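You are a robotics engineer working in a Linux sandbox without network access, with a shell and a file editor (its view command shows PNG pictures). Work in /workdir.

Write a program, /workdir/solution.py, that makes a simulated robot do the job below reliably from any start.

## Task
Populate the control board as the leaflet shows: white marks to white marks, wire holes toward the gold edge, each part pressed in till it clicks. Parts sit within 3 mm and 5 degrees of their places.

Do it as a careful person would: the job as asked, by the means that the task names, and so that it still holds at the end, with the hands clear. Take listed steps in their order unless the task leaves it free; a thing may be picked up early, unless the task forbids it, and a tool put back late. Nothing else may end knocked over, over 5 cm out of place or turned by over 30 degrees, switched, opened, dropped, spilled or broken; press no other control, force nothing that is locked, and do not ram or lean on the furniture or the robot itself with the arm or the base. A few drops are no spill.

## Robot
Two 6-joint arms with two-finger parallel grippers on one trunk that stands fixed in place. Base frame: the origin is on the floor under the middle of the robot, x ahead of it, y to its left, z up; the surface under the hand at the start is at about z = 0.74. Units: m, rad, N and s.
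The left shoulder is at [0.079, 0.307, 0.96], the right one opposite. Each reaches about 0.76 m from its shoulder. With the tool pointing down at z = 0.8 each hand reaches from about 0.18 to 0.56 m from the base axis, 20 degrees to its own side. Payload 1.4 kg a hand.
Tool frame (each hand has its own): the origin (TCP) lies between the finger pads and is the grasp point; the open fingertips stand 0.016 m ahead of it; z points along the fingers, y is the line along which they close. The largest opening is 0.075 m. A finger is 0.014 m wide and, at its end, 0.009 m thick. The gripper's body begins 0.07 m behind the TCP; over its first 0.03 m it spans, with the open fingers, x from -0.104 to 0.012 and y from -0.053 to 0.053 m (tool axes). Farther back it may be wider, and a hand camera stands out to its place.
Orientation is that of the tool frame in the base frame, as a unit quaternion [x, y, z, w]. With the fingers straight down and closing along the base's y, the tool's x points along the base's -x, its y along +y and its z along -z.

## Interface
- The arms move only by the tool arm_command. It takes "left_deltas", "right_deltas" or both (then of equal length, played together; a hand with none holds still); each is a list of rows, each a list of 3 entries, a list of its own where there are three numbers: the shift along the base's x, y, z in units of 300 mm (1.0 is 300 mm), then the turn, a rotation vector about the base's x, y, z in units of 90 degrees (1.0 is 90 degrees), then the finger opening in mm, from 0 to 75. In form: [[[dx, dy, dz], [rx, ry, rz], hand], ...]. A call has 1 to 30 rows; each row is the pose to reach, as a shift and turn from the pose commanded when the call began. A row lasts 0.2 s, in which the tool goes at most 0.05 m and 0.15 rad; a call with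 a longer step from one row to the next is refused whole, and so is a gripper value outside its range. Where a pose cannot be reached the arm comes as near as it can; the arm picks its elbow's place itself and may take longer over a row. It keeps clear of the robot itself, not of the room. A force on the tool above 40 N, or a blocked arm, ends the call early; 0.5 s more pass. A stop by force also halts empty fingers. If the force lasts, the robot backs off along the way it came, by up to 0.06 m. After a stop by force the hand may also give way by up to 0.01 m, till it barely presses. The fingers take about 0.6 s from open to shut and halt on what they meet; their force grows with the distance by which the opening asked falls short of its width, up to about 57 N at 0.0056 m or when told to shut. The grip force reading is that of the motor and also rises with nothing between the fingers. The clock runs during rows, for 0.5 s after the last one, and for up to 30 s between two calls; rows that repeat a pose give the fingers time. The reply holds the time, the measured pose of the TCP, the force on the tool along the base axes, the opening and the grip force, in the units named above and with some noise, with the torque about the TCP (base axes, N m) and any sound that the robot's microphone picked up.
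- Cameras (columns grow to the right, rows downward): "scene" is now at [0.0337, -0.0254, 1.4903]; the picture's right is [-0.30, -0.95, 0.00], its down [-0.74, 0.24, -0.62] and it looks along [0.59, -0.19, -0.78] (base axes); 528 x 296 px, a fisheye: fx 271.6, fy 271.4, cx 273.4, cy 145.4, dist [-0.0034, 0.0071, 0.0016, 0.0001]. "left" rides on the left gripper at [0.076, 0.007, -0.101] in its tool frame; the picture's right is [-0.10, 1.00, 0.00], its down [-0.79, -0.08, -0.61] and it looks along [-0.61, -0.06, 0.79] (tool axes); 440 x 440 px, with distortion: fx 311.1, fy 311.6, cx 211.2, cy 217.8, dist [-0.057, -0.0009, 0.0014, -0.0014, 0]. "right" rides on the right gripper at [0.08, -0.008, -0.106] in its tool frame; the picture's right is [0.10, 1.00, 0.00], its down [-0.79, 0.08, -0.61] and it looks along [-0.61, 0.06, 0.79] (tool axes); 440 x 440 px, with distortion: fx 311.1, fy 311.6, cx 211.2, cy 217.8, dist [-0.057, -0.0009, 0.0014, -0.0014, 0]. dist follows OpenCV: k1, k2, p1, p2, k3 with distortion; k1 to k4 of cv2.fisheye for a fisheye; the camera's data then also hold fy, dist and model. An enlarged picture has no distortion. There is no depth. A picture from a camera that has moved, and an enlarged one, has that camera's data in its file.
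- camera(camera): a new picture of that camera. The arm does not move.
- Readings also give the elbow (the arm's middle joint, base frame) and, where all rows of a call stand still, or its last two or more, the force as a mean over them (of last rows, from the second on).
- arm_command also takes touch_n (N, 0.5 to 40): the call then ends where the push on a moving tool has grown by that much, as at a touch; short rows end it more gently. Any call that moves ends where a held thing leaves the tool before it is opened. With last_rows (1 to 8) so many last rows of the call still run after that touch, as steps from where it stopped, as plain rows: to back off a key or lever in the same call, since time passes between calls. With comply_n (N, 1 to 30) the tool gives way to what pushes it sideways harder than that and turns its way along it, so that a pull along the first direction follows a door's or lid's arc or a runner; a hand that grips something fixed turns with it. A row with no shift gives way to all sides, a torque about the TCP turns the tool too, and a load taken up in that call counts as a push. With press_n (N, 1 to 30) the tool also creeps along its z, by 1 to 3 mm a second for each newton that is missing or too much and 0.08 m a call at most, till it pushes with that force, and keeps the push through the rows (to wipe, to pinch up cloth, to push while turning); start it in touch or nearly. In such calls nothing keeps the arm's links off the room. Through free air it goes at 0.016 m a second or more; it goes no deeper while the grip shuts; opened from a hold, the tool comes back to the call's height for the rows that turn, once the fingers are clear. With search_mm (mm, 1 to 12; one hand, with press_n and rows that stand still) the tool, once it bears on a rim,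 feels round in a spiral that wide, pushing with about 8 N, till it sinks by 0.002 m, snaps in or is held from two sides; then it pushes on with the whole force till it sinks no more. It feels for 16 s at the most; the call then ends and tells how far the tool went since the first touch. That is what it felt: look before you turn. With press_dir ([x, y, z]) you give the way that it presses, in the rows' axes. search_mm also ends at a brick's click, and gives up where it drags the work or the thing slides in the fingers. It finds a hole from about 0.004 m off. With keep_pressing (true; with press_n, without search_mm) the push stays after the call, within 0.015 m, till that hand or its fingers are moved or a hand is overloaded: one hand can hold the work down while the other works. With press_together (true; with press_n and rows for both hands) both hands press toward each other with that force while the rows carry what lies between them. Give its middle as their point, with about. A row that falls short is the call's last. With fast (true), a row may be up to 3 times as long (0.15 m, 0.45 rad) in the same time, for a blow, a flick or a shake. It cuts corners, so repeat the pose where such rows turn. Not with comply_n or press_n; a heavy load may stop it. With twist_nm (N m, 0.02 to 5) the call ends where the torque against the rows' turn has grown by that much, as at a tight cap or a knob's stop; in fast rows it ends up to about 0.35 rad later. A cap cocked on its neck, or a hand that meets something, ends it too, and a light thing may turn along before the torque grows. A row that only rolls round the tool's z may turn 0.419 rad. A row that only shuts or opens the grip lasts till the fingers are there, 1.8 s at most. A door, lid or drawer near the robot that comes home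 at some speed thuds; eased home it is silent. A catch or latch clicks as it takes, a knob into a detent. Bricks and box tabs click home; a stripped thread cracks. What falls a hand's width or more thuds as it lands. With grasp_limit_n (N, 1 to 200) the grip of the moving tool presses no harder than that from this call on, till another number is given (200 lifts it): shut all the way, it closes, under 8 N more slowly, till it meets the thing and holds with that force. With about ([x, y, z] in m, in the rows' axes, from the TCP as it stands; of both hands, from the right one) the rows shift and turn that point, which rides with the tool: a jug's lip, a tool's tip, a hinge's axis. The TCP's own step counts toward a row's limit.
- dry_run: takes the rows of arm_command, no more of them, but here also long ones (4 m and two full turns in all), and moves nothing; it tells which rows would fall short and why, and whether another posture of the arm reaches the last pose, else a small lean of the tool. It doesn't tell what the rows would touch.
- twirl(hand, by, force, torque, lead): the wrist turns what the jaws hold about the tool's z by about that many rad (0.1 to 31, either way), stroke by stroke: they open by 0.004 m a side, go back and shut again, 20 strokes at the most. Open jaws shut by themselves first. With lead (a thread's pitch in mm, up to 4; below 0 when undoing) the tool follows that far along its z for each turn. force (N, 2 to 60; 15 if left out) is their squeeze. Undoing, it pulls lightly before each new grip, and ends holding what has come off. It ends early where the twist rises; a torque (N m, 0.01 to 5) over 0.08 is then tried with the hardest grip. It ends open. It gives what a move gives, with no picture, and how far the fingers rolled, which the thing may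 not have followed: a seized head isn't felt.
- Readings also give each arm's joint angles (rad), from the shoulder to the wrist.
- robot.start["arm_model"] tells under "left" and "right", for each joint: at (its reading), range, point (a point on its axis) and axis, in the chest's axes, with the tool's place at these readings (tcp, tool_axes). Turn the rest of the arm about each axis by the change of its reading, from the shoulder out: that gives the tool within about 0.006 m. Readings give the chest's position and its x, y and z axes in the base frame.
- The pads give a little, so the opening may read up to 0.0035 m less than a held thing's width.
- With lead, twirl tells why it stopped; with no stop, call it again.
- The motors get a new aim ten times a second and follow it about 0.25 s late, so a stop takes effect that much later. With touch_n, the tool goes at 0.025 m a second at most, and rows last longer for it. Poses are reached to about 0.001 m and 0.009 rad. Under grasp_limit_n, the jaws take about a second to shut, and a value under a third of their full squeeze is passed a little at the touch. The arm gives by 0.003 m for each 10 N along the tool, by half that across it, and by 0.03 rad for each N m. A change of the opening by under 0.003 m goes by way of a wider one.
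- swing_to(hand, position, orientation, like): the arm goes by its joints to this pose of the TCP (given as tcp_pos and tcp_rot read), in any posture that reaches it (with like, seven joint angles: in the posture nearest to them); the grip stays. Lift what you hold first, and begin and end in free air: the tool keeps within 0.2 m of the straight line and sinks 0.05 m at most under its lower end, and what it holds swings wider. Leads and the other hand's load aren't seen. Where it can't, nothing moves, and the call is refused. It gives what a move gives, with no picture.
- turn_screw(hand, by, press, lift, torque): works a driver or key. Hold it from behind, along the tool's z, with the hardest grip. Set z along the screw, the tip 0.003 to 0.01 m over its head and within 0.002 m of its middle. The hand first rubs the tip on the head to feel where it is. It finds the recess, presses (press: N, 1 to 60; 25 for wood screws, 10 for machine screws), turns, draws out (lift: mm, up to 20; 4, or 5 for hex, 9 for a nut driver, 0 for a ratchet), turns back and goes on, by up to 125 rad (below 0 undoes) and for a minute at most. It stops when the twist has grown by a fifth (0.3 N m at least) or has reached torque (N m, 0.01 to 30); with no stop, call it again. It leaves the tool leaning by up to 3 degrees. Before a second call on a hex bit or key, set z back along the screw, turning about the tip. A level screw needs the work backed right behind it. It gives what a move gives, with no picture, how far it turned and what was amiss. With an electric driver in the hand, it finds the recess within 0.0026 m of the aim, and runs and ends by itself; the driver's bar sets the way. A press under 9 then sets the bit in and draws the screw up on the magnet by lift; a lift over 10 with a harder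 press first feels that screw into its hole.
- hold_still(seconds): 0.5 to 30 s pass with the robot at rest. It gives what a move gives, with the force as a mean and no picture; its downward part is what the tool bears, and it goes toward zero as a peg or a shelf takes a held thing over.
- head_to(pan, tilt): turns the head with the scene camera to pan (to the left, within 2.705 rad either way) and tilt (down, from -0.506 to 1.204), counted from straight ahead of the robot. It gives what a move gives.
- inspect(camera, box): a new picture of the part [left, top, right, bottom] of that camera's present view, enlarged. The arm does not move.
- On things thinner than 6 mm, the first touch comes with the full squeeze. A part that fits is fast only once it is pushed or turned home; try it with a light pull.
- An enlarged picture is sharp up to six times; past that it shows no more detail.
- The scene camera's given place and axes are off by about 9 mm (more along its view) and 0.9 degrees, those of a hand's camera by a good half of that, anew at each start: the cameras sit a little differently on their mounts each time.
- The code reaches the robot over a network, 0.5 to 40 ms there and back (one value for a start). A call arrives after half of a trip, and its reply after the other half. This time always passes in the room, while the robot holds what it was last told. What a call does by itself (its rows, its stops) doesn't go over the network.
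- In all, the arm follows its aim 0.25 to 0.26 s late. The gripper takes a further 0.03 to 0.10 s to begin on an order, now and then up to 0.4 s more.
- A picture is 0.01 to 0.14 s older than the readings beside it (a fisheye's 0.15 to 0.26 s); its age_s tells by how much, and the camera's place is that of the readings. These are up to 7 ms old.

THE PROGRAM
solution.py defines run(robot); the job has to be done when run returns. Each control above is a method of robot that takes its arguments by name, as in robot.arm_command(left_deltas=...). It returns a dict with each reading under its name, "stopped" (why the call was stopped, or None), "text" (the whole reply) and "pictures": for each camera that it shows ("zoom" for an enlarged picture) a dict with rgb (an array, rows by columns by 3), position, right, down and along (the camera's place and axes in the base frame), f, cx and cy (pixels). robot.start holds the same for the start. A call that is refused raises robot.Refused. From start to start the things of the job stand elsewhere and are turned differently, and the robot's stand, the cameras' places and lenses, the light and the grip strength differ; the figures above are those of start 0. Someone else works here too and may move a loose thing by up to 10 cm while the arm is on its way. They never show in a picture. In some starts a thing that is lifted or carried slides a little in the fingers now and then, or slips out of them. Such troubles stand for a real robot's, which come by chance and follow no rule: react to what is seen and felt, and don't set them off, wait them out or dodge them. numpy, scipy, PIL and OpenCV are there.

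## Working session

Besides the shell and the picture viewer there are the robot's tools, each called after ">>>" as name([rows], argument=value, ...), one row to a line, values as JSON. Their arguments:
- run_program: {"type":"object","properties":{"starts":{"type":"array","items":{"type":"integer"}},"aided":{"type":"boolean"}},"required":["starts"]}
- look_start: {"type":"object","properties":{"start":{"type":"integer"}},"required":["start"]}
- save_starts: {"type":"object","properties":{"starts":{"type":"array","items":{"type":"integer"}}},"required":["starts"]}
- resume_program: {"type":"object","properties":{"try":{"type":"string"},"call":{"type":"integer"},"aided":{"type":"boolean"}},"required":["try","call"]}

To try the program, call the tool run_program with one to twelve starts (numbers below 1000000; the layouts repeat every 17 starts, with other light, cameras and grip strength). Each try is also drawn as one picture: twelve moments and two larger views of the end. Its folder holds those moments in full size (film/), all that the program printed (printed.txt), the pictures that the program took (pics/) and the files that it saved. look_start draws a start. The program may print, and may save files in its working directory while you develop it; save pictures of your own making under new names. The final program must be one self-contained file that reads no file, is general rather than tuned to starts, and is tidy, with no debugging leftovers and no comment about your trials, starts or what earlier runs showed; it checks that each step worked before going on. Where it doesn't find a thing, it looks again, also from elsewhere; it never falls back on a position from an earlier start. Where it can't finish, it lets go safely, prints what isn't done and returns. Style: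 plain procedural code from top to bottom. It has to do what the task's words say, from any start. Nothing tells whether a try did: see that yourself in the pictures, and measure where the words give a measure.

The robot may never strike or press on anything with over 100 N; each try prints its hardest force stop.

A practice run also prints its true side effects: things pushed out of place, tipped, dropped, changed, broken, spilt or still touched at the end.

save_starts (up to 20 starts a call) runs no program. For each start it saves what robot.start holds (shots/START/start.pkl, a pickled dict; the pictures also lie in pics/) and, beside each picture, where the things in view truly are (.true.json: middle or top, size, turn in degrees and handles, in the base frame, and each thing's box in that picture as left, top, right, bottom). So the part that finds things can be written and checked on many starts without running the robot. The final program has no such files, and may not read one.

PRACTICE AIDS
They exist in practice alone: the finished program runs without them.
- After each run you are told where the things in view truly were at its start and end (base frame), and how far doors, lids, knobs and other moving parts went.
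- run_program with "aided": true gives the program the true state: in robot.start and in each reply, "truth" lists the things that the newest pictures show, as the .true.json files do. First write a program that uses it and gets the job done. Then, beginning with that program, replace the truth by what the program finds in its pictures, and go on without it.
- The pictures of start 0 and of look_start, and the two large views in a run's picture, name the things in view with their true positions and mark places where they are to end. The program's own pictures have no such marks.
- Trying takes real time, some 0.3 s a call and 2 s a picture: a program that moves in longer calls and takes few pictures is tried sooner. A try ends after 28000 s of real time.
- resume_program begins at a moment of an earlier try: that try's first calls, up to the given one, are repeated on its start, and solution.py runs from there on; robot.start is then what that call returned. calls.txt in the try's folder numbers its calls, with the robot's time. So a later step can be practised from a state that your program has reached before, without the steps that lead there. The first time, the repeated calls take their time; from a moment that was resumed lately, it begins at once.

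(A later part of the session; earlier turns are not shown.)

```bash
cd /workdir; cat src/00_head.py src/50_plan.py
```

```text
"""Populate the control board in the order of its leaflet.

All places are given in the board's frame: the origin is the middle of the board's top face, z points up and
the gold edge lies toward -x. Lengths are in m, unless a table says mm.
"""
import functools
import itertools

import cv2
import numpy as np
from scipy.spatial import ConvexHull, cKDTree
from scipy.spatial.transform import Rotation

S = {}  # all that is known about the robot and the bench
SIDE = {"left": 1, "right": -1}
OTHER = {"left": "right", "right": "left"}
TABLE = -0.016
X, Y, Z = np.eye(3)


# ---------------------------------------------------------------- poses (4 x 4 matrices)

def rot(v):
    return cv2.Rodrigues(np.asarray(v, float))[0]


def rotvec(R):
    return Rotation.from_matrix(R).as_rotvec()


def pose(p=(0, 0, 0), R=np.eye(3)):
    T = np.eye(4)
    T[:3, :3], T[:3, 3] = R, p
    return T


def turn(axis, degrees):
    return pose(R=rot(np.radians(degrees) * axis))


def inv(T):
    return pose(-T[:3, :3].T @ T[:3, 3], T[:3, :3].T)


def apply(T, points):
    return np.asarray(points) @ T[:3, :3].T + T[:3, 3]


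def nudge(T, d):
    """T turned about its own origin by d[:3] and shifted by d[3:]."""
    return pose(T[:3, 3] + d[3:], rot(d[:3]) @ T[:3, :3])


def gap(A, B):
    """The nudge that takes A to B."""
    return np.r_[rotvec(B[:3, :3] @ A[:3, :3].T), B[:3, 3] - A[:3, 3]]


def raised(T, height):
    return pose([0, 0, height]) @ T


def norm(v):
    return np.linalg.norm(v, axis=-1)



# ---------------------------------------------------------------- grasps
# A grasp is the tool's pose in the part's frame.

# The boxes on which the fingers may lie (mm): the axes along which they may close, the box's size, the height of its
# middle, its turn about x (degrees) and what it costs to use it.
GRIPS = {"long chip": [((0, 1), (16, 52, 6), 7.3, 0, 0)], "short chip": [((0, 1), (16, 36.8, 6), 7.3, 0, 0)],
         "capacitor": [((0,), (18, 18, 16), 23, 0, 0), ((0,), (18, 18, 16), 26, 0, 0), ((0,), (18, 18, 16), 34, 0, 0.1)],
         "relay": [((0, 1), (21, 28, 17), 21, 0, 0)],
         "fuse": [((0, 1), (5.5, 19, 5), 17.5, 0, 0), ((1,), (5.5, 20, 19), 10, 90, 1),
                  ((1,), (5.5, 26, 8), 10, 50, 3), ((1,), (5.5, 26, 8), 10, -50, 3)],
         "grey plug": [((0, 1), (15, 22.3, 15), 14.5, 0, 0)], "green plug": [((0, 1), (15, 32.5, 15), 14.5, 0, 0)],
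         "spacer": [((0,), (12, 12, 13), 15.3, 0, 0)], "display": [((0, 1), (28, 62, 6.5), 7.35, 0, 0)]}
PAD = np.array([(x, 0, z) for x in np.linspace(-7.5, 6.5, 15) for z in np.linspace(0.5, 15.5, 16)])
REGRASP = 3
FUSE_TOP = 0.0195 * Z  # a fuse that is held by its ends turns about this point


@functools.cache
def grasps_of(name):
    """All grasps of a part, with their widths and how much worse each is than a deep one."""
    found = []
    for axes, size, height, twist, flaw in GRIPS.get(name) or GRIPS[kind(name)]:
        for axis, quarter in itertools.product(axes, range(4)):
            closing = np.eye(3)[axis]
            down = rot(closing * quarter * np.pi / 2) @ -Z
            extent = abs(down @ size)
            for sign, tilt, share in itertools.product((1, -1), range(-55, 56, 5), (1, 0.75, 0.6)):
                depth, z = share * min(extent - 0.6, 16), rot(closing * np.radians(tilt)) @ down
                if name in ROUND and quarter % 2 and depth < extent / 2 + 2:
                    continue
                R = np.c_[np.cross(sign * closing, z), sign * closing, z]
                pad = PAD @ R.T
                sunk = pad @ down - (pad @ down).max() + depth
                shift = down * (sunk[sunk > 0].mean() - extent / 2) - pad[sunk > 0].mean(0)
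                found.append((at(0, 0, height) @ turn(X, twist) @ pose(shift / 1000, R), size[axis] / 1000,
                              flaw + (1.5 + 3 * (extent < 7 and kind(name) == "fuse")) * (1 - share) + 0.4 * (size[axis] > 35)))
    return [np.array(column) for column in zip(*found)]


def alike(name, T, grasped):
    """The poses (..., k, 4, 4) that look the same as T, as far as that makes a difference to a grasp or a placing."""
    step = 15 if name in ROUND else 360 if grasped else SYMMETRY.get(kind(name), 360)
    return np.asarray(T)[..., None, :, :] @ np.array([turn(Z, degrees) for degrees in range(0, 360, step)])


def tightness(T, widths):
    """0 where the gripper has room to spare, up to 2 where it has little, 4 where it barely fits, and else infinite."""
    costs, tight = np.zeros(len(T)), np.arange(len(T))
    for cost, less, swell, slack, errors in ((1, 0, 1, 1, [0]), (1.8, 0, 0, 1, [-0.0025, 0.0025]), (4, 0, 0, 1, [0]), (np.inf, 0.0035, 0, 0, [0])):
        aside = np.zeros_like(T[tight])
        aside[:, :2, 3] = T[tight, :2, 0]
        tight = tight[np.min([clearance(T[tight] + error * aside, widths[tight] - less, swell, slack) for error in errors], 0) < 0.0002]
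        costs[tight] = cost
    return costs


def off_trunk(T):
    """How far the gripper at the poses T stays in front of the robot's trunk or over it."""
    T = (inv(S["base"]) @ T)[:, :3:2]
    return (GRIPPER[GRIPPER[:, 4] > 1, :3] @ T[..., :3].transpose(0, 2, 1) + T[:, None, :, 3] - TRUNK / 1000).max(2).min(1)


def pose_costs(hand, poses, grasps, widths, exact=False, askew=0.2):
    """What it costs (n, m) to hold a part at each of the poses with each of the grasps; infinite where it can't be.

    With exact the part is to be pressed in. The motors' aim then runs ahead of the tool and needs more room from
    the trunk, and the display can't be held by its ends, as the spacers' pegs stand there. The fingers close along
    a line that is level to within askew (rad).
    """
    up = poses[:, 2, :3]
    costs = np.full((len(poses), len(grasps)), np.inf)
    level = (abs(up @ grasps[:, :3, 1].T) < askew) | (widths == 0)
    i, j = np.nonzero(level & (up @ grasps[:, :3, 2].T < -0.5) & ~(exact & (widths > 0.05)))
    T = poses[i] @ grasps[j]
    free = np.minimum(room(hand, T), room(hand, raised(T, 0.03)) + 0.02)
    fits = (free > 0.04) & (off_trunk(T) > 0.021 if exact else True)
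    i, j, T, free = (values[fits] for values in (i, j, T, free))
    for first in range(0, len(T), 4000):
        k = slice(first, first + 4000)
        costs[i[k], j[k]] = (0.8 * tightness(T[k], widths[j[k]]) + (1.5 + 2 * exact) * (1 + T[k, 2, 2]) + 20 * T[k, 2, 1] ** 2
                             + (2 + exact) * np.maximum(0, 1 - free[k] / 0.3) ** 2)
    return costs


def blade_angle(grasps):
    """How far (degrees) a held part's underside points from along the fingers toward the camera's side."""
    return np.degrees(np.arctan2(-grasps[..., 2, 0], -grasps[..., 2, 2]))


def wipe(hand, start, end, hinge=np.array([-0.004, 0, 0.0135])):
    """The tool's poses that swing a fuse's blades from one angle to another on a wall of an empty socket, or None.

    The fuse turns about the hinge, a point of the tool.
    """
    way, reach = np.sign(start - end), FUSE_TOP[2]
    for tilt in sorted(range(-10, 51, 5), key=lambda tilt: abs(tilt - 0.45 * start - 0.55 * end)):
        slant = np.radians(np.linspace(start, end, 7) - tilt)
        height = reach * np.cos(np.maximum(way * slant, 0)) + 0.0025
        ahead = way * 0.0085 + np.where(way * slant > 0, reach * np.sin(slant), (height - 0.008) * np.tan(slant))
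        for wall in ("J4", "J6") if abs(start - tilt) < 43 else ():
            path = np.array([SOCKETS[wall][1] @ pose([x, 0, z]) @ turn(Y, -tilt) @ DOWN @ pose(-hinge) for x, z in zip(ahead, height)])
            if min(room(hand, path).min(), room(hand, raised(path, 0.03)).min()) > 0.1 and clearance(path, 0.019, 0, 0).min() > -0.001:
                return path
    return None


def after_pivot(hand, goal):
    """The cost of seating a fuse after a pivot, and the best angle of its blades."""
    grasps, widths, flaws = grasps_of("fuse")
    costs = pose_costs(hand, alike("fuse", goal, False), grasps, widths, True).min(0) + flaws
    costs += np.where((abs(blade_angle(grasps) - 20) < 21) & (widths == 0.019), abs(blade_angle(grasps) - 20) / 50, np.inf)
    return costs.min(), blade_angle(grasps[costs.argmin()])


def seating_costs(hand, name, goal, grasps, widths):
    """What it costs to seat a part from each grasp; a fuse that is held by its ends may be pivoted first."""
    costs = pose_costs(hand, alike(name, goal, False), grasps, widths, True).min(0)
    if kind(name) == "fuse":
        (cost, end), angles = after_pivot(hand, goal), blade_angle(grasps)
        can = (widths == 0.019) & (angles > end) & (angles < 81) & (grasps[:, 2, 3] + 0.0125 * grasps[:, 2, 2] > 0.012)
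        costs = np.where(can & (wipe(hand, 80, end) is not None), np.minimum(costs, cost + 0.7 + abs(angles - 73) / 50), costs)
    return costs


def free_spots(radius):
    """Points of the table with this much room round them, the handiest first."""
    spots = np.array([(x, y, TABLE) for x in np.arange(-0.1, 0.24, 0.02) for y in np.arange(-0.44, 0.45, 0.02)])
    ring = np.array([(r * np.cos(a), r * np.sin(a), 0) for r in np.linspace(0, 1, 4) for a in np.arange(16) * np.pi / 8])
    spots = spots[(abs(height_under(spots[:, None] + radius * ring, 4) - TABLE) < 0.001).all(1)]
    crowd = (height_under(spots[:, None] + 0.07 * ring, 5) > TABLE + 0.001).mean(1)
    chosen = []
    for spot in spots[np.argsort(crowd + abs(spots - S["base"][:3, 3] - 0.42 * X) @ [2, 1.5, 0])]:
        if len(chosen) < 20 and all(norm(spot - other) > 0.07 for other in chosen):
            chosen.append(spot)
    return chosen


def layovers(name, up):
    """Poses in which a part can rest on free table to be gripped anew; up is its present upward axis."""
    faces = RESTS[kind(name)]
    if name == "capacitor":
        faces = (3,)
    elif resting(name, faces[0])[2, :3] @ up > 0.7 or kind(name) == "fuse" and abs(up[0]) > 0.7:
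        faces = faces[:1]
    return np.array([pose(spot) @ turn(Z, yaw) @ resting(name, face) for spot in free_spots(SHAPES[name]["radius"]) for face in faces
                     for yaw in range(0, 360, 360 if name in ROUND and face in (0, 5) else 30)])


def leaning(name, T):
    """The poses (..., k, 4, 4) in which a part may be let go to come to rest at T: a capacitor may lean on an end."""
    leans = [np.eye(4)] + [at(0, -9, end) @ turn(X, degrees * (1 if end else -1)) @ at(0, 9, -end)
                           for end in (0, 46) for degrees in (15, 30, 42) if name == "capacitor"]
    return np.asarray(T)[..., None, :, :] @ np.array(leans)


def holding_costs(hand, name, poses, grasps, widths):
    poses = alike(name, poses, True)
    return pose_costs(hand, poses.reshape(-1, 4, 4), grasps, widths).reshape(*poses.shape[:2], -1).min(1)


def ways_on(name, goal, up):
    """Layovers, the cost of finishing from each, and for each hand the cost of finishing from each grasp."""
    grasps, widths, flaws = grasps_of(name)
    stops = layovers(name, up)
    holding = np.array([holding_costs(hand, name, stops, grasps, widths) for hand in SIDE])
    onward = np.array([seating_costs(hand, name, goal, grasps, widths) for hand in SIDE])
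    for _ in range(3):
        rest = REGRASP + (holding + (onward + flaws)[:, None]).min((0, 2))
        onward = np.minimum(onward, (holding + rest[:, None]).min(1))
    return stops, rest, onward


def toppling_costs(name, grasps):
    """What it costs to lay a capacitor down from a grasp that doesn't let it lie level; other parts can't be."""
    slant = np.minimum(abs(blade_angle(grasps) + 38), abs(blade_angle(grasps) - 142))
    return np.where((slant < 41) & (name == "capacitor"), REGRASP + 0.5 + slant / 30, np.inf)


def reachable(hand, T):
    """Take the other arm aside, and ask the robot whether this one would get to T without meeting its body."""
    park(OTHER[hand])
    q = joints_for(hand, T)
    path = [*np.linspace(joints(hand), lifted(hand, q, 0.2), 12)[1:], lifted(hand, q, T[2, 3] + 0.04), q]
    return f"{len(path)} (" not in call("dry_run", **rows_to(hand, path))["text"]


def grasp_choices(thing, goal):
    """The ways to take a loose part on toward its goal, the best first: cost, hand, the tool's pose and the width."""
    name = thing["name"]
    map_heights(but=thing)
    grasps, widths, flaws = grasps_of(name)
    poses = alike(name, thing["T"], True)
    picking = np.array([pose_costs(hand, poses, grasps, widths, askew=0.2 + 0.25 * thing["fallen"]) + flaws for hand in SIDE])
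    onward = np.array([seating_costs(hand, name, goal, grasps, widths) for hand in SIDE])
    costs = picking + np.minimum(onward, toppling_costs(name, grasps))[:, None]
    if costs.min() > REGRASP + 1 + 3 * (name == "capacitor"):
        costs = np.minimum(costs, picking + ways_on(name, goal, thing["T"][2, :3])[2][:, None])
    order = np.unravel_index(np.argsort(costs, axis=None)[:40], costs.shape)
    return [(costs[h, k, g], list(SIDE)[h], poses[k] @ grasps[g], widths[g]) for h, k, g in zip(*order) if costs[h, k, g] < np.inf]


def top_of(name, T):
    corners = apply(T, SHAPES[name]["corners"])
    top = corners[corners[:, 2] > corners[:, 2].max() - 0.0012]
    return np.r_[(top.min(0) + top.max(0))[:2] / 2, top[:, 2].max()]


def fingertip_pose(hand, point, shift):
    """The cost and the tool's pose for setting the shut fingertips on a point, from where they can move by the shift."""
    tips = np.array([turn(Y, tilt) @ DOWN @ at(0.55 * np.clip(tilt, -10, 10), 0, -15.5) for tilt in range(-50, 21, 10)]
                    + [turn(X, tilt) @ DOWN @ at(0, 2.4 * np.sign(tilt), -15.5) for tilt in (-55, -45, 45, 55)])
    poses = np.array([pose(point + share * shift) @ turn(Z, yaw) for yaw in range(0, 360, 15) for share in np.linspace(0, 1, 5)])
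    costs = pose_costs(hand, poses, tips, np.zeros(len(tips)), True).reshape(-1, 5, len(tips)).max(1)
    yaw, tip = np.unravel_index(costs.argmin(), costs.shape)
    return costs.min(), poses[5 * yaw] @ tips[tip]


def settled(name, T):
    """The pose of a part at T once it has slid off what it leans on, resting on z = 0; a fuse topples onto its side."""
    up, middle = T[2, :3] + 1e-6, apply(T, SHAPES[name]["middle"])
    up = T[:3, :3] @ (up * (X if kind(name) == "fuse" else X + Y if name in ROUND and abs(up[2]) < 0.7 else abs(up) == abs(up).max()))
    axis = np.cross(up, Z) + 1e-12
    T = pose(middle, rot(axis / norm(axis) * np.arctan2(norm(axis), up[2]))) @ pose(-middle) @ T
    return raised(T, -apply(T, SHAPES[name]["corners"])[:, 2].min())


def drag_choice(thing, goal, limit, failed):
    """The hand, its pose and the shift by which to slide a part so that it costs less than limit to go on; or None."""
    name, middle, flat = thing["name"], middle_of(thing), settled(thing["name"], thing["T"])
    map_heights(but=thing)
    grasps, widths, flaws = grasps_of(name)
    inner = lambda T: middle * [0.15, 0.15, 0] + apply(T, SHAPES[name]["faces"][::3, 0]) * [0.85, 0.85, 1]
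    shifts = np.array([[apply(turn(Z, yaw), r * X) for r in np.arange(1, 49) * 0.003] for yaw in range(0, 360, 20)])
    moved = inner(thing["T"]) + shifts[:, :, None]
    sunk = np.clip(height_under(moved, 0) - moved[..., 2] - 0.001, 0, 0.01).mean(2)
    climbs = np.maximum.accumulate(sunk - np.minimum.accumulate(sunk, 1), 1)[:, 3::4].ravel()
    shifts = shifts[:, 3::4].reshape(-1, 3)
    floors = height_under(inner(flat) + shifts[:, None], 0)
    fits = (np.ptp(floors, axis=1) < 0.0015) & (middle[0] + shifts[:, 0] > min(-0.13, middle[0])) & (climbs < 0.002)
    if not fits.any():
        return None
    shifts, poses = shifts[fits], np.array([pose(shift + floor * Z) @ flat for shift, floor in zip(shifts[fits], floors[fits, 0])])
    onward = np.minimum(ways_on(name, goal, flat[2, :3])[2], toppling_costs(name, grasps)) + flaws
    costs = np.min([holding_costs(hand, name, poses, grasps, widths) + rest for hand, rest in zip(SIDE, onward)], (0, 2))
    costs += 10 * (name in ROUND and abs(flat[2, 2]) > 0.9)  # it may topple
    costs += 20 * norm(shifts) + 15000 * climbs[fits] + 6 * sum(norm(middle + shifts - T[:3, 3]) < 0.025 for T in failed)
    for i in np.argsort(costs)[:min(20, (costs < limit).sum())]:
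        for cost, T, hand in sorted(((*fingertip_pose(hand, top_of(name, thing["T"]), shifts[i]), hand) for hand in SIDE),
                                    key=lambda choice: choice[0]):
            if cost < np.inf and reachable(hand, T):
                dbg("drag", hand, after=costs[i], cost=cost, shift=shifts[i] * 1e3, climb=climbs[fits][i] * 1e3)
                return hand, T, shifts[i]
    return None
```

```bash
cd /workdir; cat src/60_pick.py
```

```text
# ---------------------------------------------------------------- taking a part

NEARBY = np.diag([0.008, 0.008, 0.1, 0.003, 0.003, 0.0008]) ** 2


def look_over():
    """One sharp picture of the whole bench from the head, with both arms out of the way."""
    for hand in SIDE:
        park(hand)
    return stitched([zoom("scene", [x, y, TABLE], 0.19) for x in (-0.03, 0.21) for y in (-0.42, -0.14, 0.14, 0.42)])


def view_from_hand(point, radius, others=()):
    """A picture of a ball round the point, taken by a hand from straight above or else unlike the others; or None."""
    ways = [(other["T"][:3, 3] - point) / norm(other["T"][:3, 3] - point) for other in others]
    choices = [(norm(ray) + (sum(2.5 * way for way in ways) - 2 * Z) @ ray / norm(ray) - 0.1 * SIDE[hand] * point[1], hand, T)
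               for hand in SIDE if not S[hand]["held"] for T, ray in zip(*viewpoints(hand, point))]
    if not choices:
        return None
    _, hand, T = min(choices, key=lambda choice: choice[0])
    park(OTHER[hand])
    set_fingers(hand, 75)
    if not travel(hand, T, 0.05):
        return None
    if (abs(point[:2]) < [0.11, 0.15]).all():
        sight_near(hand, point)
    return dict(zoom(hand, point, radius), table=S[hand]["table"])


def missing():
    names = [step[0] for step in S["steps"]]
    for thing in S["loose"]:
        names.remove(thing["name"])
    return names


def best_fit(views, name, point):
    """The likeness and the pose of a fallen part that explains the most edges in all of these views."""
    body, fits = SHAPES[name], []
    for view, face in itertools.product(views, RESTS[kind(name)]):
        T = locate_fallen(view, name, point, [face])[1]
        scores = np.array([locate(other, name, apply(T, body["middle"]), 0.005, [T], spread(0.04, 0.002))[0] for other in views])
        counts = np.array([len(outline(other, body, T, 9999)[0]) for other in views]) + 1
        fits.append(((scores - 0.6) @ counts, scores @ counts / counts.sum(), T))
    return max(fits, key=lambda fit: fit[0])[1:]


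def look_closely(thing):
    """Look twice from a hand at a part that may have fallen, and note how it lies; gives how well the pictures show it."""
    name, point, views = thing["name"], middle_of(thing), []
    for _ in range(2):
        view = view_from_hand(point, SHAPES[name]["radius"] + 0.03, views)
        if view:
            view["screens"] = screens(view["fingers"] + [other for other in S["fixed"] + S["loose"] if other is not thing])
            views.append(view)
    if not views:
        return 0
    map_heights(but=thing)
    score, T = best_fit(views, name, point)
    keep_case(views, thing)
    if thing["fallen"] or score > 0.63 and (T[2, :3] @ thing["T"][2, :3] < 0.95 or T[2, 3] > thing["T"][2, 3] + 0.007):
        thing.update(T=T, fallen=True)
    dbg("closer", name, score=score, at=middle_of(thing) * 1e3, up=T[2, :3], fallen=thing["fallen"], draw=(views[-1], name, T))
    fallen_truth(name, T)
    return score


def search(view):
    """Note the missing parts that the view shows, and make sure of those that may lie otherwise than it seems."""
    mistaken = []
    for _ in range(3):
        found, count = survey(view, missing(), mistaken), len(mistaken)
        dbg("survey", [(t["name"], round(float(t["score"]), 2)) for t in found if t["score"] < 0.8 or t["fallen"]])
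        S["loose"] += found
        map_heights()
        for thing in found:
            as_seen = dict(thing)
            boxy = thing["name"] == S["steps"][0][0] and kind(thing["name"]) in ("chip", "relay", "plug")
            doubtful = thing["fallen"] or misses_at(thing) > 0
            if (doubtful or boxy) and look_closely(thing) < 0.63 and doubtful:
                mistaken.append(as_seen)
                S["loose"] = [other for other in S["loose"] if other is not thing]
            map_heights()
        if len(mistaken) == count:
            return


def lies_near(thing, name, point):
    return name in (None, thing["name"]) and norm(middle_of(thing) - point) < 0.025


def follow_hints(hints):
    """Look from a hand where the head saw something like a missing part, even if it took that for another one."""
    for _ in range(5):
        hints = [hint for hint in hints if not any(lies_near(thing, hint["name"], middle_of(hint)) for thing in S["loose"])]
        best = max((hint for hint in hints if hint["name"] in missing()), key=lambda hint: hint["score"], default=None)
        if best is None:
            return
        point = middle_of(best)
        hints = [hint for hint in hints if not lies_near(hint, None, point)]
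        view = view_from_hand(point, 0.06)
        if view:
            doubted = [thing for thing in S["loose"] if lies_near(thing, None, point)]
            S["loose"] = [thing for thing in S["loose"] if not lies_near(thing, None, point)]
            search(view)
            S["misses"] += [old for old in doubted if not any(lies_near(new, old["name"], middle_of(old)) for new in S["loose"])]
            dbg("hint", best["name"], score=best["score"], at=point * 1e3, doubted=[t["name"] for t in doubted], missing=missing())


def look_elsewhere(near, hints):
    """Search the bench with the hands' cameras for the parts that the head's doesn't show, beginning near a point."""
    follow_hints(hints)
    S["searches"] += bool(missing())
    stations = np.array([(x, y, TABLE) for x in (-0.07, 0.07, 0.21) for y in np.arange(-3, 4) * 0.14])
    if S["searches"] % 2 == 0:
        stations += [-0.04, 0.07, 0]
    for point in sorted(stations, key=lambda point: norm(point - near)):
        view = view_from_hand(point, 0.11) if missing() else None
        if view:
            search(view)
            dbg("elsewhere", at=point * 1e3, missing=missing())


def look_again(near):
    """Find all parts that aren't seated yet anew; near is where the last one was."""
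    map_heights()
    view, S["loose"] = look_over(), []
    map_heights()
    search(view)
    look_elsewhere(near, view["hints"])


def seen_from_hand(hand, thing):
    """How the hand's camera finds a loose part moved from where it was noted (a shift and a turn about z), or None."""
    name, point = thing["name"], middle_of(thing)
    view = zoom(hand, point, SHAPES[name]["radius"] + 0.026)
    view["screens"] = screens(view["fingers"] + [other for other in S["loose"] + S["fixed"] if other is not thing])
    view["table"] = S[hand]["table"] = S[hand]["table"] if thing["fallen"] else table_tones(view["rgb"])
    spun = lambda degrees: pose(point) @ turn(Z, degrees) @ pose(-point)
    for reach in (0.016, 0.028):
        score, T = locate(view, name, point, reach, [spun(degrees) @ thing["T"] for degrees in (0, -12, 12)], NEARBY)
        if score > 0.62 or thing["fallen"]:
            break
    if kind(name) in ("chip", "plug"):
        other, U = locate(view, name, point, reach, [spun(180) @ thing["T"]], NEARBY)
        score, T = (other, U) if other > score + 0.04 else (score, T)
    yaw = 0 if name in ROUND and abs(T[2, 2]) > 0.9 else np.degrees(gap(thing["T"], T)[2])
    dbg("seen", name, score=score, shift=(apply(T, SHAPES[name]["middle"]) - point) * 1e3, yaw=yaw, draw=(view, name, T))
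    return pose(apply(T, SHAPES[name]["middle"]) - point) @ spun(yaw) if score > 0.62 - 0.12 * thing["fallen"] else None


def tip_height(T):
    return apply(T, [[-0.0075, 0, 0.0155], [0.0065, 0, 0.0155]])[:, 2].min()


def held_pose(hand):
    return tool(hand) @ inv(S[hand]["held"]["grasp"])


def spare_room(T, width):
    """How much wider (mm) than a part the fingers can open with the tool at T."""
    cost = tightness(T[None], np.array([width]))[0]
    return 10 if cost == 0 else 6 if cost < 2 else 4


def let_go(hand, least=0):
    """Open the fingers as far as there is room, but to least (mm) in any case."""
    width, S[hand]["held"] = max(S[hand]["held"]["width"], S["now"][hand + "_finger_gap"] + 0.001), None
    set_fingers(hand, max(least, 1000 * width + spare_room(raised(tool(hand), 0.003), width) - 1))


def approach(hand, thing, T, width):
    """Hover over a loose part and look at it; gives its move from where it was noted, or None if the plan is void."""
    map_heights(but=thing)
    hover = max(top_of(thing["name"], thing["T"])[2] - tip_height(T) + 0.025, 0.008 - clearance(T[None], width + 0.025, 1)[0])
    set_fingers(hand, 1000 * width + 25)
    if not travel(hand, raised(T, hover)):
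        return None
    if (abs(T[:2, 3]) < [0.1, 0.14]).all():
        sight_near(hand, middle_of(thing))
    moved = seen_from_hand(hand, thing)
    if moved is None:
        S["misses"].append(thing)
        rise(hand, 0.03)
        look_again(middle_of(thing))
    elif norm(apply(moved, middle_of(thing)) - middle_of(thing)) > 0.009 or norm(rotvec(moved[:3, :3])) > 0.2:
        thing["T"] = raised(moved @ thing["T"], thing["T"][2, 3] - (moved @ thing["T"])[2, 3])
        return None
    return moved


def pick(hand, thing, T, width, moved):
    """Grip a loose part with the tool at T, both moved as just seen, and lift it; tells whether the hand holds it."""
    name, body = thing["name"], SHAPES[thing["name"]]
    levels = apply(thing["T"], body["corners"])[:, 2] - tip_height(T)
    above, height, spare = levels.max(), -levels.min(), spare_room(T, width)
    spot, T = moved @ thing["T"], moved @ T
    S[hand]["opening"] = min(75, 1000 * width + spare)
    settle(hand, raised(T, above + 0.004), 0.0002 * spare, 0.002, 5)
    on_table = height < 0.0025
    for _ in range(2):
        if tool(hand)[2, 3] - T[2, 3] > 0.0035:
            glide(hand, raised(T, -(height + 0.002) * on_table), 0.008)
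            dbg("down", miss=gap(T, tool(hand)) * 1e3, height=height * 1e3, spare=spare)
    if tool(hand)[2, 3] - T[2, 3] < 0.004:
        miss = gap(tool(hand), T)
        if on_table:
            spot = raised(spot, -miss[5] + height)
        elif abs(miss[5]) > 0.0012 or norm(miss[3:5]) > 0.002:
            settle(hand, T, 0.002, 0.0012, 2)
            dbg("down again", miss=gap(T, tool(hand)) * 1e3)
        set_fingers(hand, 0, grasp_limit_n=200)
        grasp = inv(spot) @ tool(hand)
        middle = grasp[:3, 3] - grasp[:3, 1] * (grasp[:3, 1] @ (grasp[:3, 3] - body["middle"]))
        S[hand]["held"] = {"name": name, "grasp": pose(middle, (inv(spot) @ T)[:3, :3]), "width": width,
                           "spreads": (0.06, 0.003, 0.0012 if on_table else 0.003)}
        dbg("shut", gap=S["now"][hand + "_finger_gap"] * 1e3, width=width * 1e3)
        if not holds(hand):
            let_go(hand)
    rise(hand, above + 0.012)
    return holds(hand)


def drag(hand, T, shift):
    """Slide a loose part by this shift, with the shut fingertips set on its top at T."""
    way = shift / norm(shift)
    set_fingers(hand, 0, grasp_limit_n=200)
    settle(hand, raised(T, 0.005), 0.001, 0.002, 4)
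    glide(hand, raised(T, -0.003), 0.004)
    T = tool(hand)
    for step in np.linspace(0 * shift, shift, 2 + int(norm(shift) / 0.008)):
        if not push(hand, pose(step) @ T, way, apply(tool(hand), 0.0155 * Z), 2 * way * step.any() - 6 * Z):
            break
        dbg("   dragged", miss=gap(pose(step) @ T, tool(hand))[3:] * 1e3, felt=np.array(S["now"][hand + "_ft_force"]))
    ease(hand)
    rise(hand, 0.04)


def fit_grasp(view, name, prior, spreads):
    """The held part's pose in the tool's frame that suits the view best, and its score.

    It is thought to lie within spreads (pitch, x, z) of the prior, unless the view tells clearly that it has slid.
    """
    body, is_fuse = SHAPES[name], kind(name) == "fuse"
    hinge, carry = apply(prior, FUSE_TOP) if is_fuse else 0.01 * Z, np.eye(6)
    carry[3:, :3] = np.cross(np.eye(3), prior[:3, 3] - hinge).T
    doubt = lambda pitch, x, z: carry @ np.diag([0.015, pitch, 0.015, x, 0.0006, z]) ** 2 @ carry.T
    rough, fits, patch = [], [], cut_out(view, apply(prior, body["middle"]), body["radius"] + 0.02)
    patch["screens"] = view["screens"]
    for pitch, (x, z) in itertools.product(range(-30, 31, 10), ((0, 0), (-3, 0), (3, 0), (0, -3), (0, 3))):
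        start = at(x, 0, z) @ pose(hinge) @ turn(Y, pitch) @ pose(-hinge) @ prior
        rough.append(fit_shape(view, body, start, doubt(0.07, 0.002, 0.002), (4, 2)))
    starts = [prior] + [fit[0] for fit in sorted(rough, key=lambda fit: -fit[2])[:8]]
    for start, (cover, handicap) in itertools.product(starts, ((doubt(*spreads), 0), (doubt(0.2, 0.004, 0.004), 0.05))):
        T, _, score = fit_shape(view, body, start, cover, (3, 2, 1, 1), prior)
        change, count = gap(prior, T), len(outline(view, body, T)[0])
        score *= count / (count + 15)
        if is_fuse:
            score = 0.6 * score + 0.4 * likeness(patch, body, T, np.zeros((1, 2), int))[0]
        fits.append((score - 0.007 * change @ np.linalg.solve(cover, change) - handicap, T))
    return max(fits, key=lambda fit: fit[0])


def measure_grasp(hand):
    """Measure in a picture how the part lies in the fingers; gives how well the picture bears it out."""
    held = S[hand]["held"]
    body, prior = SHAPES[held["name"]], inv(held["grasp"])
    view = zoom(hand, apply(tool(hand) @ prior, body["middle"]), body["radius"] + 0.008)
    view["T"], view["table"] = S[hand]["mount"], S[hand]["table"]
    view["screens"] = [(finger, inv(tool(hand)) @ T, margin) for finger, T, margin in screens(view["fingers"])]
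    score, T = fit_grasp(view, held["name"], prior, held["spreads"])
    dbg("grasp", score=score, change=np.r_[gap(prior, T)[:3], apply(T, body["middle"]) - apply(prior, body["middle"])] * 1e3, draw=(view, held["name"], T))
    note(prior=prior, fitted=T, part=held["name"])
    held.update(grasp=inv(T), spreads=(0.03, 0.0008, 0.0008))
    return score


def set_down(hand, poses, costs):
    """Let go of the held part at the cheapest of these poses that the arm can get to; gives its index, or None."""
    held = S[hand]["held"]
    costs = costs + pose_costs(hand, raised(poses, 0.002).reshape(-1, 4, 4), held["grasp"][None],
                               np.array([held["width"]])).reshape(poses.shape[:-2])
    for index in zip(*np.unravel_index(np.argsort(costs, axis=None)[:20], costs.shape)):
        T = poses[index] @ held["grasp"]
        if costs[index] < np.inf and holds(hand) and reachable(hand, T) and travel(hand, raised(T, 0.012)) and holds(hand):
            glide(hand, raised(T, -0.002), 0.006)
            dbg("set down", cost=costs[index], at=T[:3, 3] * 1e3, miss=gap(T, tool(hand)) * 1e3)
            let_go(hand)
            rise(hand, 0.035)
            return index
    return None


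def put_down(hand, goal):
    """Set the held part on the table where it can best be gripped anew; tells whether that worked."""
    name = S[hand]["held"]["name"]
    stops, rest, _ = ways_on(name, goal, held_pose(hand)[2, :3])
    poses = alike(name, leaning(name, stops), False)
    index = set_down(hand, poses, np.minimum(rest, 50)[:, None, None] + 2 * abs(poses[..., 2, 2]) * (name == "capacitor"))
    dbg("layover", index)
    if index is not None:
        S["loose"].append({"name": name, "T": stops[index[0]], "fallen": False})
    return index is not None


def empty(hand):
    """If anything is left between the fingers, lower it onto free table just as it hangs there."""
    held, opening = S[hand]["held"], S["now"][hand + "_finger_gap"]
    if held and opening > 0.0015:
        held["width"] = held["width"] if holds(hand) else opening + 0.001
        body, hanging = SHAPES[held["name"]], DOWN @ inv(held["grasp"])
        hanging = raised(hanging, max(0.0165, -apply(hanging, body["corners"])[:, 2].min()))
        spots = free_spots(body["radius"] + 0.01)
        set_down(hand, np.array([pose(spot) @ turn(Z, yaw) @ hanging for spot in spots for yaw in range(0, 360, 30)]), 0)
    if S["now"][hand + "_finger_gap"] <= 0.0015:
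        S[hand]["held"] = None
```

```bash
cd /workdir; cat src/70_seat.py src/28_survey.py
```

```text
# ---------------------------------------------------------------- seating a part

def entry_height(name):
    """How far over its seat a part is clear of its socket."""
    return 0.0145 if name == "capacitor" else 0.0055 if kind(name) in ("chip", "relay") else 0.0075


def seating_pose(hand, goal, turning=0):
    """The goal as it suits the held part best, or None if it can't be seated from this grasp; turning costs so much per rad."""
    held = S[hand]["held"]
    poses = alike(held["name"], goal, False)
    if held["name"] in ROUND:
        twist = np.degrees(np.arctan2(held["grasp"][1, 1], held["grasp"][0, 1]))
        poses = poses @ turn(Z, -twist)
    leans = (0, 3, -3, 6, -6) if kind(held["name"]) == "fuse" else (0,)
    for lenience, lean in itertools.product((0, 0.002, 0.004), leans):
        tried = poses @ at(0, 0, 5) @ turn(Y, lean) @ at(0, 0, -5)
        costs = pose_costs(hand, raised(tried, lenience), held["grasp"][None], np.array([held["width"]]), True)[:, 0]
        if costs.min() < np.inf:
            return tried[np.argmin(costs + [turning * norm(gap(held_pose(hand), T)[:3]) for T in tried])]
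    return None


def pivot(hand, end):
    """Swing a fuse in the fingers till its blades stand at this angle: grip it lightly and wipe them on a wall."""
    held = S[hand]["held"]
    hinge, start = apply(inv(held["grasp"]), FUSE_TOP), blade_angle(held["grasp"])
    path, way, force = wipe(hand, start, end, hinge), np.sign(end - start), 1.5
    dbg("pivot", start=start, end=end, hinge=hinge * 1e3, ok=path is not None and np.degrees(np.arctan2(path[0][2, 0], -path[0][2, 2])), x=path is not None and apply(path[0], hinge) * 1e3)
    if path is None or not travel(hand, raised(path[0], 0.035)) or not holds(hand):
        return
    sight_near(hand, path[0][:3, 3] * 0.7)
    glide(hand, pose([-way * 0.004, 0, 0.01]) @ path[0])
    set_fingers(hand, 0, grasp_limit_n=1)
    settle(hand, pose(-way * 0.004 * X) @ path[0], 0.0015, 0.001, 3)
    marks = way * path[:, 0, 3]
    for _ in range(30):
        place = way * tool(hand)[0, 3]
        if place > marks[-1] + 0.0005 or force > 16 or not holds(hand):
            break
        step = np.clip(marks[-1] + 0.001 - place, 0.0012, 0.002)
        T = pose([way * (place + step), path[0][1, 3], np.interp(place - 0.001, marks, path[:, 2, 3])], path[0][:3, :3])
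        push(hand, T, way * X, apply(T, hinge) - 0.015 * Z, force * way * X)
        force = max(0, force + 400 * (place + step - way * tool(hand)[0, 3]))
        dbg("   wipe", force=force, miss=gap(T, tool(hand))[3:] * 1e3, past=(way * tool(hand)[0, 3] - marks[-1]) * 1e3, felt=np.array(S["now"][hand + "_ft_force"]))
    ease(hand)
    glide(hand, pose([-way * 0.006, 0, 0.002]) @ tool(hand))
    set_fingers(hand, 0, grasp_limit_n=200)
    rise(hand, 0.02)
    held.update(grasp=held["grasp"] @ pose(hinge) @ turn(Y, start - end) @ pose(0.001 * Z - hinge), spreads=(0.2, 0.0015, 0.0015))
    if holds(hand):
        measure_grasp(hand)
        dbg("pivoted", angle=blade_angle(held["grasp"]), tool=np.degrees(np.arctan2(tool(hand)[2, 0], -tool(hand)[2, 2])), hinge=apply(inv(held["grasp"]), FUSE_TOP) * 1e3)
        truth_check(hand, np.eye(4))


def line_up(hand, goal):
    """Set the held part on the mouth of its socket; gives the tool's pose for the seated part, or None."""
    held = S[hand]["held"]
    entry, middle = entry_height(held["name"]), apply(goal, SHAPES[held["name"]]["middle"])
    if not holds(hand) or not sight_near(hand, middle):
        return None
    measure_grasp(hand)
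    truth_check(hand, goal)
    place = seating_pose(hand, goal, 3)
    if place is None:
        return None
    T = place @ held["grasp"]
    if norm(gap(tool(hand), T)[:3]) > 0.5 and not (travel(hand, raised(T, entry + 0.008)) and sight_near(hand, middle)):
        return None
    for tolerance in np.linspace(0.0009, 0.0015, 7):
        settle(hand, raised(T, entry + 0.003), 0.001, 0.0015, 3)
        glide(hand, raised(T, entry - 0.003), 0.004, free=False)
        miss = apply(held_pose(hand), SHAPES[held["name"]]["middle"]) - middle
        if abs(miss[:2]).max() < tolerance + 0.0006:
            sight_board(hand, middle * [0.8, 0.8, 0], 0.06)
            miss = apply(held_pose(hand), SHAPES[held["name"]]["middle"]) - middle
        dbg("entered", miss=miss * 1e3, tilt=np.degrees(np.arctan2(T[2, 0], -T[2, 2])))
        if not tolerance < abs(miss[:2]).max() < 0.015 or miss[2] < entry - 0.0025:
            truth_check(hand, goal)
            break
    return T if holds(hand) and norm(miss[:2]) < 0.006 else None


def clicked():
    return S["clicks"] > 0


def press(hand, T, point, depth, most):
    """Push straight down at the point, ever harder, while the tool sinks by this depth to T or till something clicks."""
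    for force in range(5, most + 1, 7):
        height = tool(hand)[2, 3] - T[2, 3]
        if clicked() or force > 12 and height > 0.6 * depth:
            break
        pushed = push(hand, raised(T, max(0, height - 0.003)), -Z, point, -force * Z)
        dbg("pressed", force=force, miss=gap(T, tool(hand)) * 1e3, felt=np.array(S["now"][hand + "_ft_force"]))
        if not pushed:
            break
    ease(hand)
    dbg("eased", miss=gap(T, tool(hand)) * 1e3, felt=np.array(S["now"][hand + "_ft_force"]))


def caught(hand):
    """Whether the held part sticks in its socket. It is tried sideways, as a pull would lift the whole board."""
    T, places = tool(hand), []
    for shift in (0.005, -0.005, 0):
        glide(hand, pose([shift, shift, 0]) @ T, 0.008, free=False)
        places.append(tool(hand)[:2, 3])
    dbg("wiggle", travel=norm(places[0] - places[1]) * 1e3)
    return norm(places[0] - places[1]) < 0.0055


def insert(hand, goal):
    """Try to put the held part into its socket; tells whether it went in, though it may not have clicked."""
    held = S[hand]["held"]
    entry, middle = entry_height(held["name"]), apply(goal, SHAPES[held["name"]]["middle"])
    most = 19 if kind(held["name"]) in ("relay", "plug") else 12
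    travel(hand, raised(goal @ held["grasp"], entry + 0.008))
    for x, y in ((0, 0), (0, 0), (1.5, 0), (-1.5, 0), (0, 1.5), (0, -1.5)):
        T = line_up(hand, at(x, y, 0) @ goal)
        if T is None:
            break
        press(hand, T, middle, entry, most)
        if clicked():
            return True
        if caught(hand):
            press(hand, T, middle, 1, most)
            return True
        truth_check(hand, goal)
        rise(hand, 0.01)
    return False


def stands_in_socket(hand, name, goal):
    """Whether the hand's camera shows the part in its socket, or upright on the socket's mouth."""
    body = SHAPES[name]
    middle = apply(goal, body["middle"])
    if not sight_near(hand, middle):
        return False
    view = dict(zoom(hand, middle, body["radius"] + 0.015), table=S[hand]["table"])
    view["screens"] = screens(view["fingers"] + S["fixed"])
    doubt = np.diag([0.04, 0.04, 0.03, 0.001, 0.001, 0.002]) ** 2
    score, T = max((locate(view, name, middle + height * Z, 0.0025, [raised(goal, height)], doubt)
                    for height in np.linspace(0, entry_height(name), 4)), key=lambda fit: fit[0])
    miss = apply(T, body["middle"]) - middle
    dbg("stands", score=score, miss=miss * 1e3, turned=norm(gap(goal, T)[:3]) * 1e3, draw=(view, name, T))
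    return score > 0.55 and norm(miss[:2]) < 0.004 and norm(gap(goal, T)[:3]) < 0.2


def press_home(hand, name, goal):
    """Press on a part that stands in its socket with the shut fingertips, till it clicks; tells whether it did."""
    top = top_of(name, goal)
    cost, T = fingertip_pose(hand, top, 0 * Z)
    if cost == np.inf:
        hand = OTHER[hand]
        cost, T = fingertip_pose(hand, top, 0 * Z)
        park(OTHER[hand])
    for _ in range(3):
        set_fingers(hand, 40)
        if clicked() or cost == np.inf or not travel(hand, raised(T, 0.03)) or not stands_in_socket(hand, name, goal):
            break
        dbg("thumb", cost=cost, tilt=np.degrees(np.arctan2(T[2, 0], -T[2, 2])))
        set_fingers(hand, 0, grasp_limit_n=200)
        settle(hand, raised(T, 0.01), 0.001, 0.0015, 3)
        glide(hand, raised(T, 0.001), 0.004, free=False)
        press(hand, T, top, 1, 26)
        rise(hand, 0.03)
    return clicked()


def seat(hand, goal):
    """Try to seat the held part; tells whether it clicked. If not, the hand may still hold it."""
    name, S["clicks"] = S[hand]["held"]["name"], 0
    if not insert(hand, goal) and holds(hand):
        return False
    near = norm((held_pose(hand) - goal)[:2, 3]) < 0.01
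    let_go(hand, 30 * (name == "capacitor"))  # wider than its clips, or the fingers would lift the board by them
    rise(hand, 0.035)
    if near and not clicked():
        press_home(hand, name, goal)
    dbg("left", clicked=clicked())
    truth_check(hand, goal, name)
    return clicked()


# ---------------------------------------------------------------- surveying the bench

FLAT = np.diag([0.002, 0.002, 0.1, 0.003, 0.003, 0.0003]) ** 2
ASKEW = spread(0.2, 0.004)


def ways_to_lie(name, faces, floor):
    return [raised(turn(Z, yaw) @ resting(name, face), floor) for face in faces
            for yaw in np.arange(0, SYMMETRY.get(kind(name), 360) if face in (0, 5) else 360, 7.5)]


def screens(things):
    return [(SHAPES[thing["name"]], thing["T"], thing.get("margin", 0)) for thing in things]


def find_leaflet(view):
    """The pose of the leaflet's stand, from the long edge at its foot where the picture turns brighter."""
    corner, step = np.array([0.42, 0.44]), 0.002
    top = np.log(top_view(view, corner, (0.28, 0.88), step, TABLE).mean(2, dtype=np.float32) + 12)
    lit = cv2.blur(top, (1, 3))
    rise = np.clip(np.roll(lit, 3, 0) - np.roll(lit, -5, 0), 0, 0.2) * (np.roll(top, -8, 0) > 3)
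    best = []
    for degrees in range(-24, 25):
        slant = cv2.getRotationMatrix2D((220, 70), degrees, 1)
        line = cv2.blur(cv2.warpAffine(rise, slant, rise.shape[::-1]), (210, 3))[10:-10]
        _, strength, _, (u, v) = cv2.minMaxLoc(line)
        best.append((strength, -degrees, corner - step * (cv2.invertAffineTransform(slant) @ [u, v + 10, 1])[::-1]))
    strength, degrees, middle = max(best, key=lambda line: line[0])
    return pose(np.r_[middle, 0]) @ turn(Z, degrees) if strength > 0.08 else None


def stitched(views):
    """One wide view from enlarged pictures that a camera took without moving."""
    f = max(view["f"] for view in views)
    corners = np.array([(np.array([[0, 0], view["rgb"].shape[1::-1]]) - view["c"]) * f / view["f"] for view in views])
    centre, size = -corners.min((0, 1)), np.ptp(corners, axis=(0, 1)).astype(int).tolist()
    total = 0
    for view in views:
        ramp = np.minimum(np.minimum(*np.ogrid[1:len(view["rgb"]) + 1, 1:len(view["rgb"]) + 1]), 40)
        weight = np.float32(np.minimum(ramp, ramp[::-1, ::-1]) ** 2)[..., None]
        k = f / view["f"]
        total = total + cv2.warpAffine(np.dstack([view["rgb"] * weight, weight]), np.c_[k * np.eye(2), centre - k * view["c"]], size)
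    rgb = cv2.convertScaleAbs(total[..., :3] / (total[..., 3:] + 1e-6))
    return {"rgb": rgb, "f": f, "c": centre, "T": views[0]["T"], "shown": total[..., 3] > 20}


def colours_of(view):
    """The view's tones against the table's, at half its size."""
    if "colours" not in view:
        small = cv2.blur(view["rgb"], (2, 2))[::2, ::2]
        view["colours"] = tones_of(small) - (view["table"] if "table" in view else table_tones(small))
    return view["colours"]


def spots_like(view, name, known, changed=None):
    """The points of the table where something of this thing's colours lies, apart from the known things.

    With a map of what has changed in the view, only that counts.
    """
    body, tones = SHAPES[name], colours_of(view)
    if "places" not in view:
        rows, columns = np.indices(tones.shape[:2]).reshape(2, -1)
        view["places"] = on_plane(view, 2 * np.c_[columns, rows], TABLE + 0.008).reshape(tones.shape)
    places = view["places"]
    scale = np.median(norm(np.diff(places[len(places) // 2], axis=0)))
    free = (places[..., 0] > -0.155) & (places[..., 0] < 0.42) & (abs(places[..., 1] - 0.01) < 0.65)
    free = np.uint8(free & view["shown"][::2, ::2] if "shown" in view else free)
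    for thing in known:
        for hull in SHAPES[thing["name"]]["hulls"] * (thing["name"] != name + " rack"):
            hull = apply(thing["T"], hull)
            if apply(inv(view["T"]), hull)[:, 2].min() > 0.02:
                cv2.fillConvexPoly(free, cv2.convexHull(np.int32(project(view, hull) / 2 + 0.5)), 0)
    free = cv2.erode(free, np.ones((5, 5) if changed is None else (3, 3)))
    closing = np.ones((2 * int(0.007 / scale) + 1,) * 2)
    if changed is not None:
        free *= changed
    if main_paint(body) in ("white", "grey"):
        edgy = cv2.morphologyEx(tones[..., 0], cv2.MORPH_GRADIENT, np.ones((3, 3))) > 0.1
        free = cv2.morphologyEx(np.uint8(edgy) * free, cv2.MORPH_CLOSE, closing)
    paints = ("blue", "lime", "black") if name == "display" else (main_paint(body),)
    widths = np.array([0.008, 0.04] if kind(name) == "rack" else [0.35 * body["radius"]] * 2) / scale
    mass = cv2.GaussianBlur(np.max([painted(tones, paint) for paint in paints], 0) * free, (0, 0), widths[1], sigmaY=widths[0])
    peaks = (mass == cv2.dilate(mass, np.ones((15, 15)))) & (mass > 0.18)
    return places[peaks][np.argsort(-mass[peaks])][:14]


def middle_of(thing):
    return apply(thing["T"], SHAPES[thing["name"]]["middle"])


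def floor_under(point):
    """The height at which a part stands at this point: in the capacitors' rack it is a little over the table."""
    for thing in S["fixed"]:
        if thing["name"] == "capacitor rack" and (abs(apply(inv(thing["T"]), point)[:2]) < [0.025, 0.075]).all():
            return TABLE + 0.004
    return TABLE


def grounded(view, name, T):
    """The pose T moved along the line of sight to the lowest place where the part isn't inside something known."""
    middle, points = apply(T, SHAPES[name]["middle"]), apply(T, SHAPES[name]["faces"][:, 0])
    points -= 0.003 * (points - middle) * [1, 1, 0] / norm(points - middle)[:, None]
    ray = view["T"][:3, 3] - middle
    shifts = np.arange(-0.04, 0.06, 0.0004)[:, None] * ray / ray[2]
    moved = points + shifts[:, None]
    return pose(shifts[((moved[..., 2] < height_under(moved, 0) - 0.0004).mean(1) < 0.015).argmax()]) @ T


def locate_fallen(view, name, point, faces):
    """Look for a part that may lie aslant, or on top of other things; gives the likeness and the pose."""
    leans = [np.eye(4)] + [turn(axis, degrees) for axis in (X, Y) for degrees in (-25, 25)]
    score, T = locate(view, name, point, 0.018, [lean @ T for T in ways_to_lie(name, faces, 0.002) for lean in leans], ASKEW)
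    return score, grounded(view, name, T)


def fallen_fits(view, name, loose):
    """The likenesses and poses of what may be this part, fallen onto the board or against something.

    In the head's view it must lie where something has changed. In others, only a vivid part can be told from the board.
    """
    body, fits, changed = SHAPES[name], [], None
    if "shown" in view:
        changed = cv2.medianBlur(np.uint8(norm((colours_of(view) - S["first colours"]) * [1, 2, 2]) > 0.13), 3)
    elif main_paint(body) in ("black", "white", "grey", "green"):
        return fits
    hiding = (*RESTS, "leaflet", "rack" * (main_paint(body) == "black"))
    for point in spots_like(view, name, [thing for thing in S["fixed"] if kind(thing["name"]) in hiding] + loose, changed)[:6]:
        score, T = locate_fallen(view, name, point, RESTS[kind(name)])
        pixels = np.int32(project(view, apply(T, body["faces"][:, 0])) / 2)
        share = 1 if changed is None else changed.take(pixels @ [1, changed.shape[1]], mode="clip").mean()
        dbg("   fallen", name, score=score, share=share, at=apply(T, body["middle"]) * 1e3)
        fits.append((score - 0.05 - 0.6 * max(0, 0.8 - share), T))
    return fits


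def covers(thing, point):
    """Whether the thing stands at the point or right beside it, as seen from above."""
    outlines = [cv2.convexHull(np.float32(apply(thing["T"], hull)[:, :2])) for hull in SHAPES[thing["name"]]["hulls"]]
    return any(cv2.pointPolygonTest(corners, point[:2].tolist(), True) > -0.002 for corners in outlines)


def misses_at(thing):
    """How often a hand has looked for such a thing in vain where this one seems to be."""
    return sum(other["name"] == thing["name"] and norm((middle_of(other) - middle_of(thing))[:2]) < 0.01 for other in S["misses"])


def survey(view, names, mistaken=()):
    """Find things of these names, as many of each as are listed, as far as the view shows them; but not the mistaken ones.

    All that looks somewhat like one of them is kept with the view as a hint.
    """
    found, names, hands, hints = [], list(names), view.get("fingers", []), view.setdefault("hints", [])
    view["screens"] = screens(S["fixed"] + hands)
    for usual, enough in ((True, 0.8), (False, 0.6)):
        fits, loose = [], S["loose"] + found + hands
        for name in set(names):
            for point in spots_like(view, name, S["fixed"] + loose):
                if kind(name) == "rack":
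                    fits.append((*locate(view, name, point, 0.03, [np.eye(4)], FLAT), name, False))
                    continue
                floor, faces = floor_under(point) if name == "capacitor" else TABLE, RESTS[kind(name)]
                for tried, handicap in ((faces[:1], 0), (faces[1:], 0.12))[:2 - usual]:
                    score, T = locate(view, name, point, 0.018, ways_to_lie(name, tried, floor), FLAT)
                    fits.append((score - handicap, T, name, False))
            if not usual and "heights" in S:
                fits += [(score, T, name, True) for score, T in fallen_fits(view, name, loose)]
        for score, T, name, fallen in sorted(fits, key=lambda fit: -fit[0]):
            thing = {"name": name, "T": T, "score": score, "fallen": fallen}
            middle = middle_of(thing)
            hints += [dict(thing)] * bool(score > 0.5 and not fallen)
            if (any(norm(middle - middle_of(other)) < 0.014 for other in found + [other for other in mistaken if other["name"] == name])
                    or any(covers(other, middle) for other in S["loose"] + found)):
                continue
            furniture = not fallen and any(covers(other, middle) for other in S["fixed"] if other["name"] != name + " rack")
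            if score - 0.15 * furniture - min(0.1 * misses_at(thing), 0.25) > enough - 0.15 * fallen and name in names:
                found.append(thing)
                names.remove(name)
    return found
```

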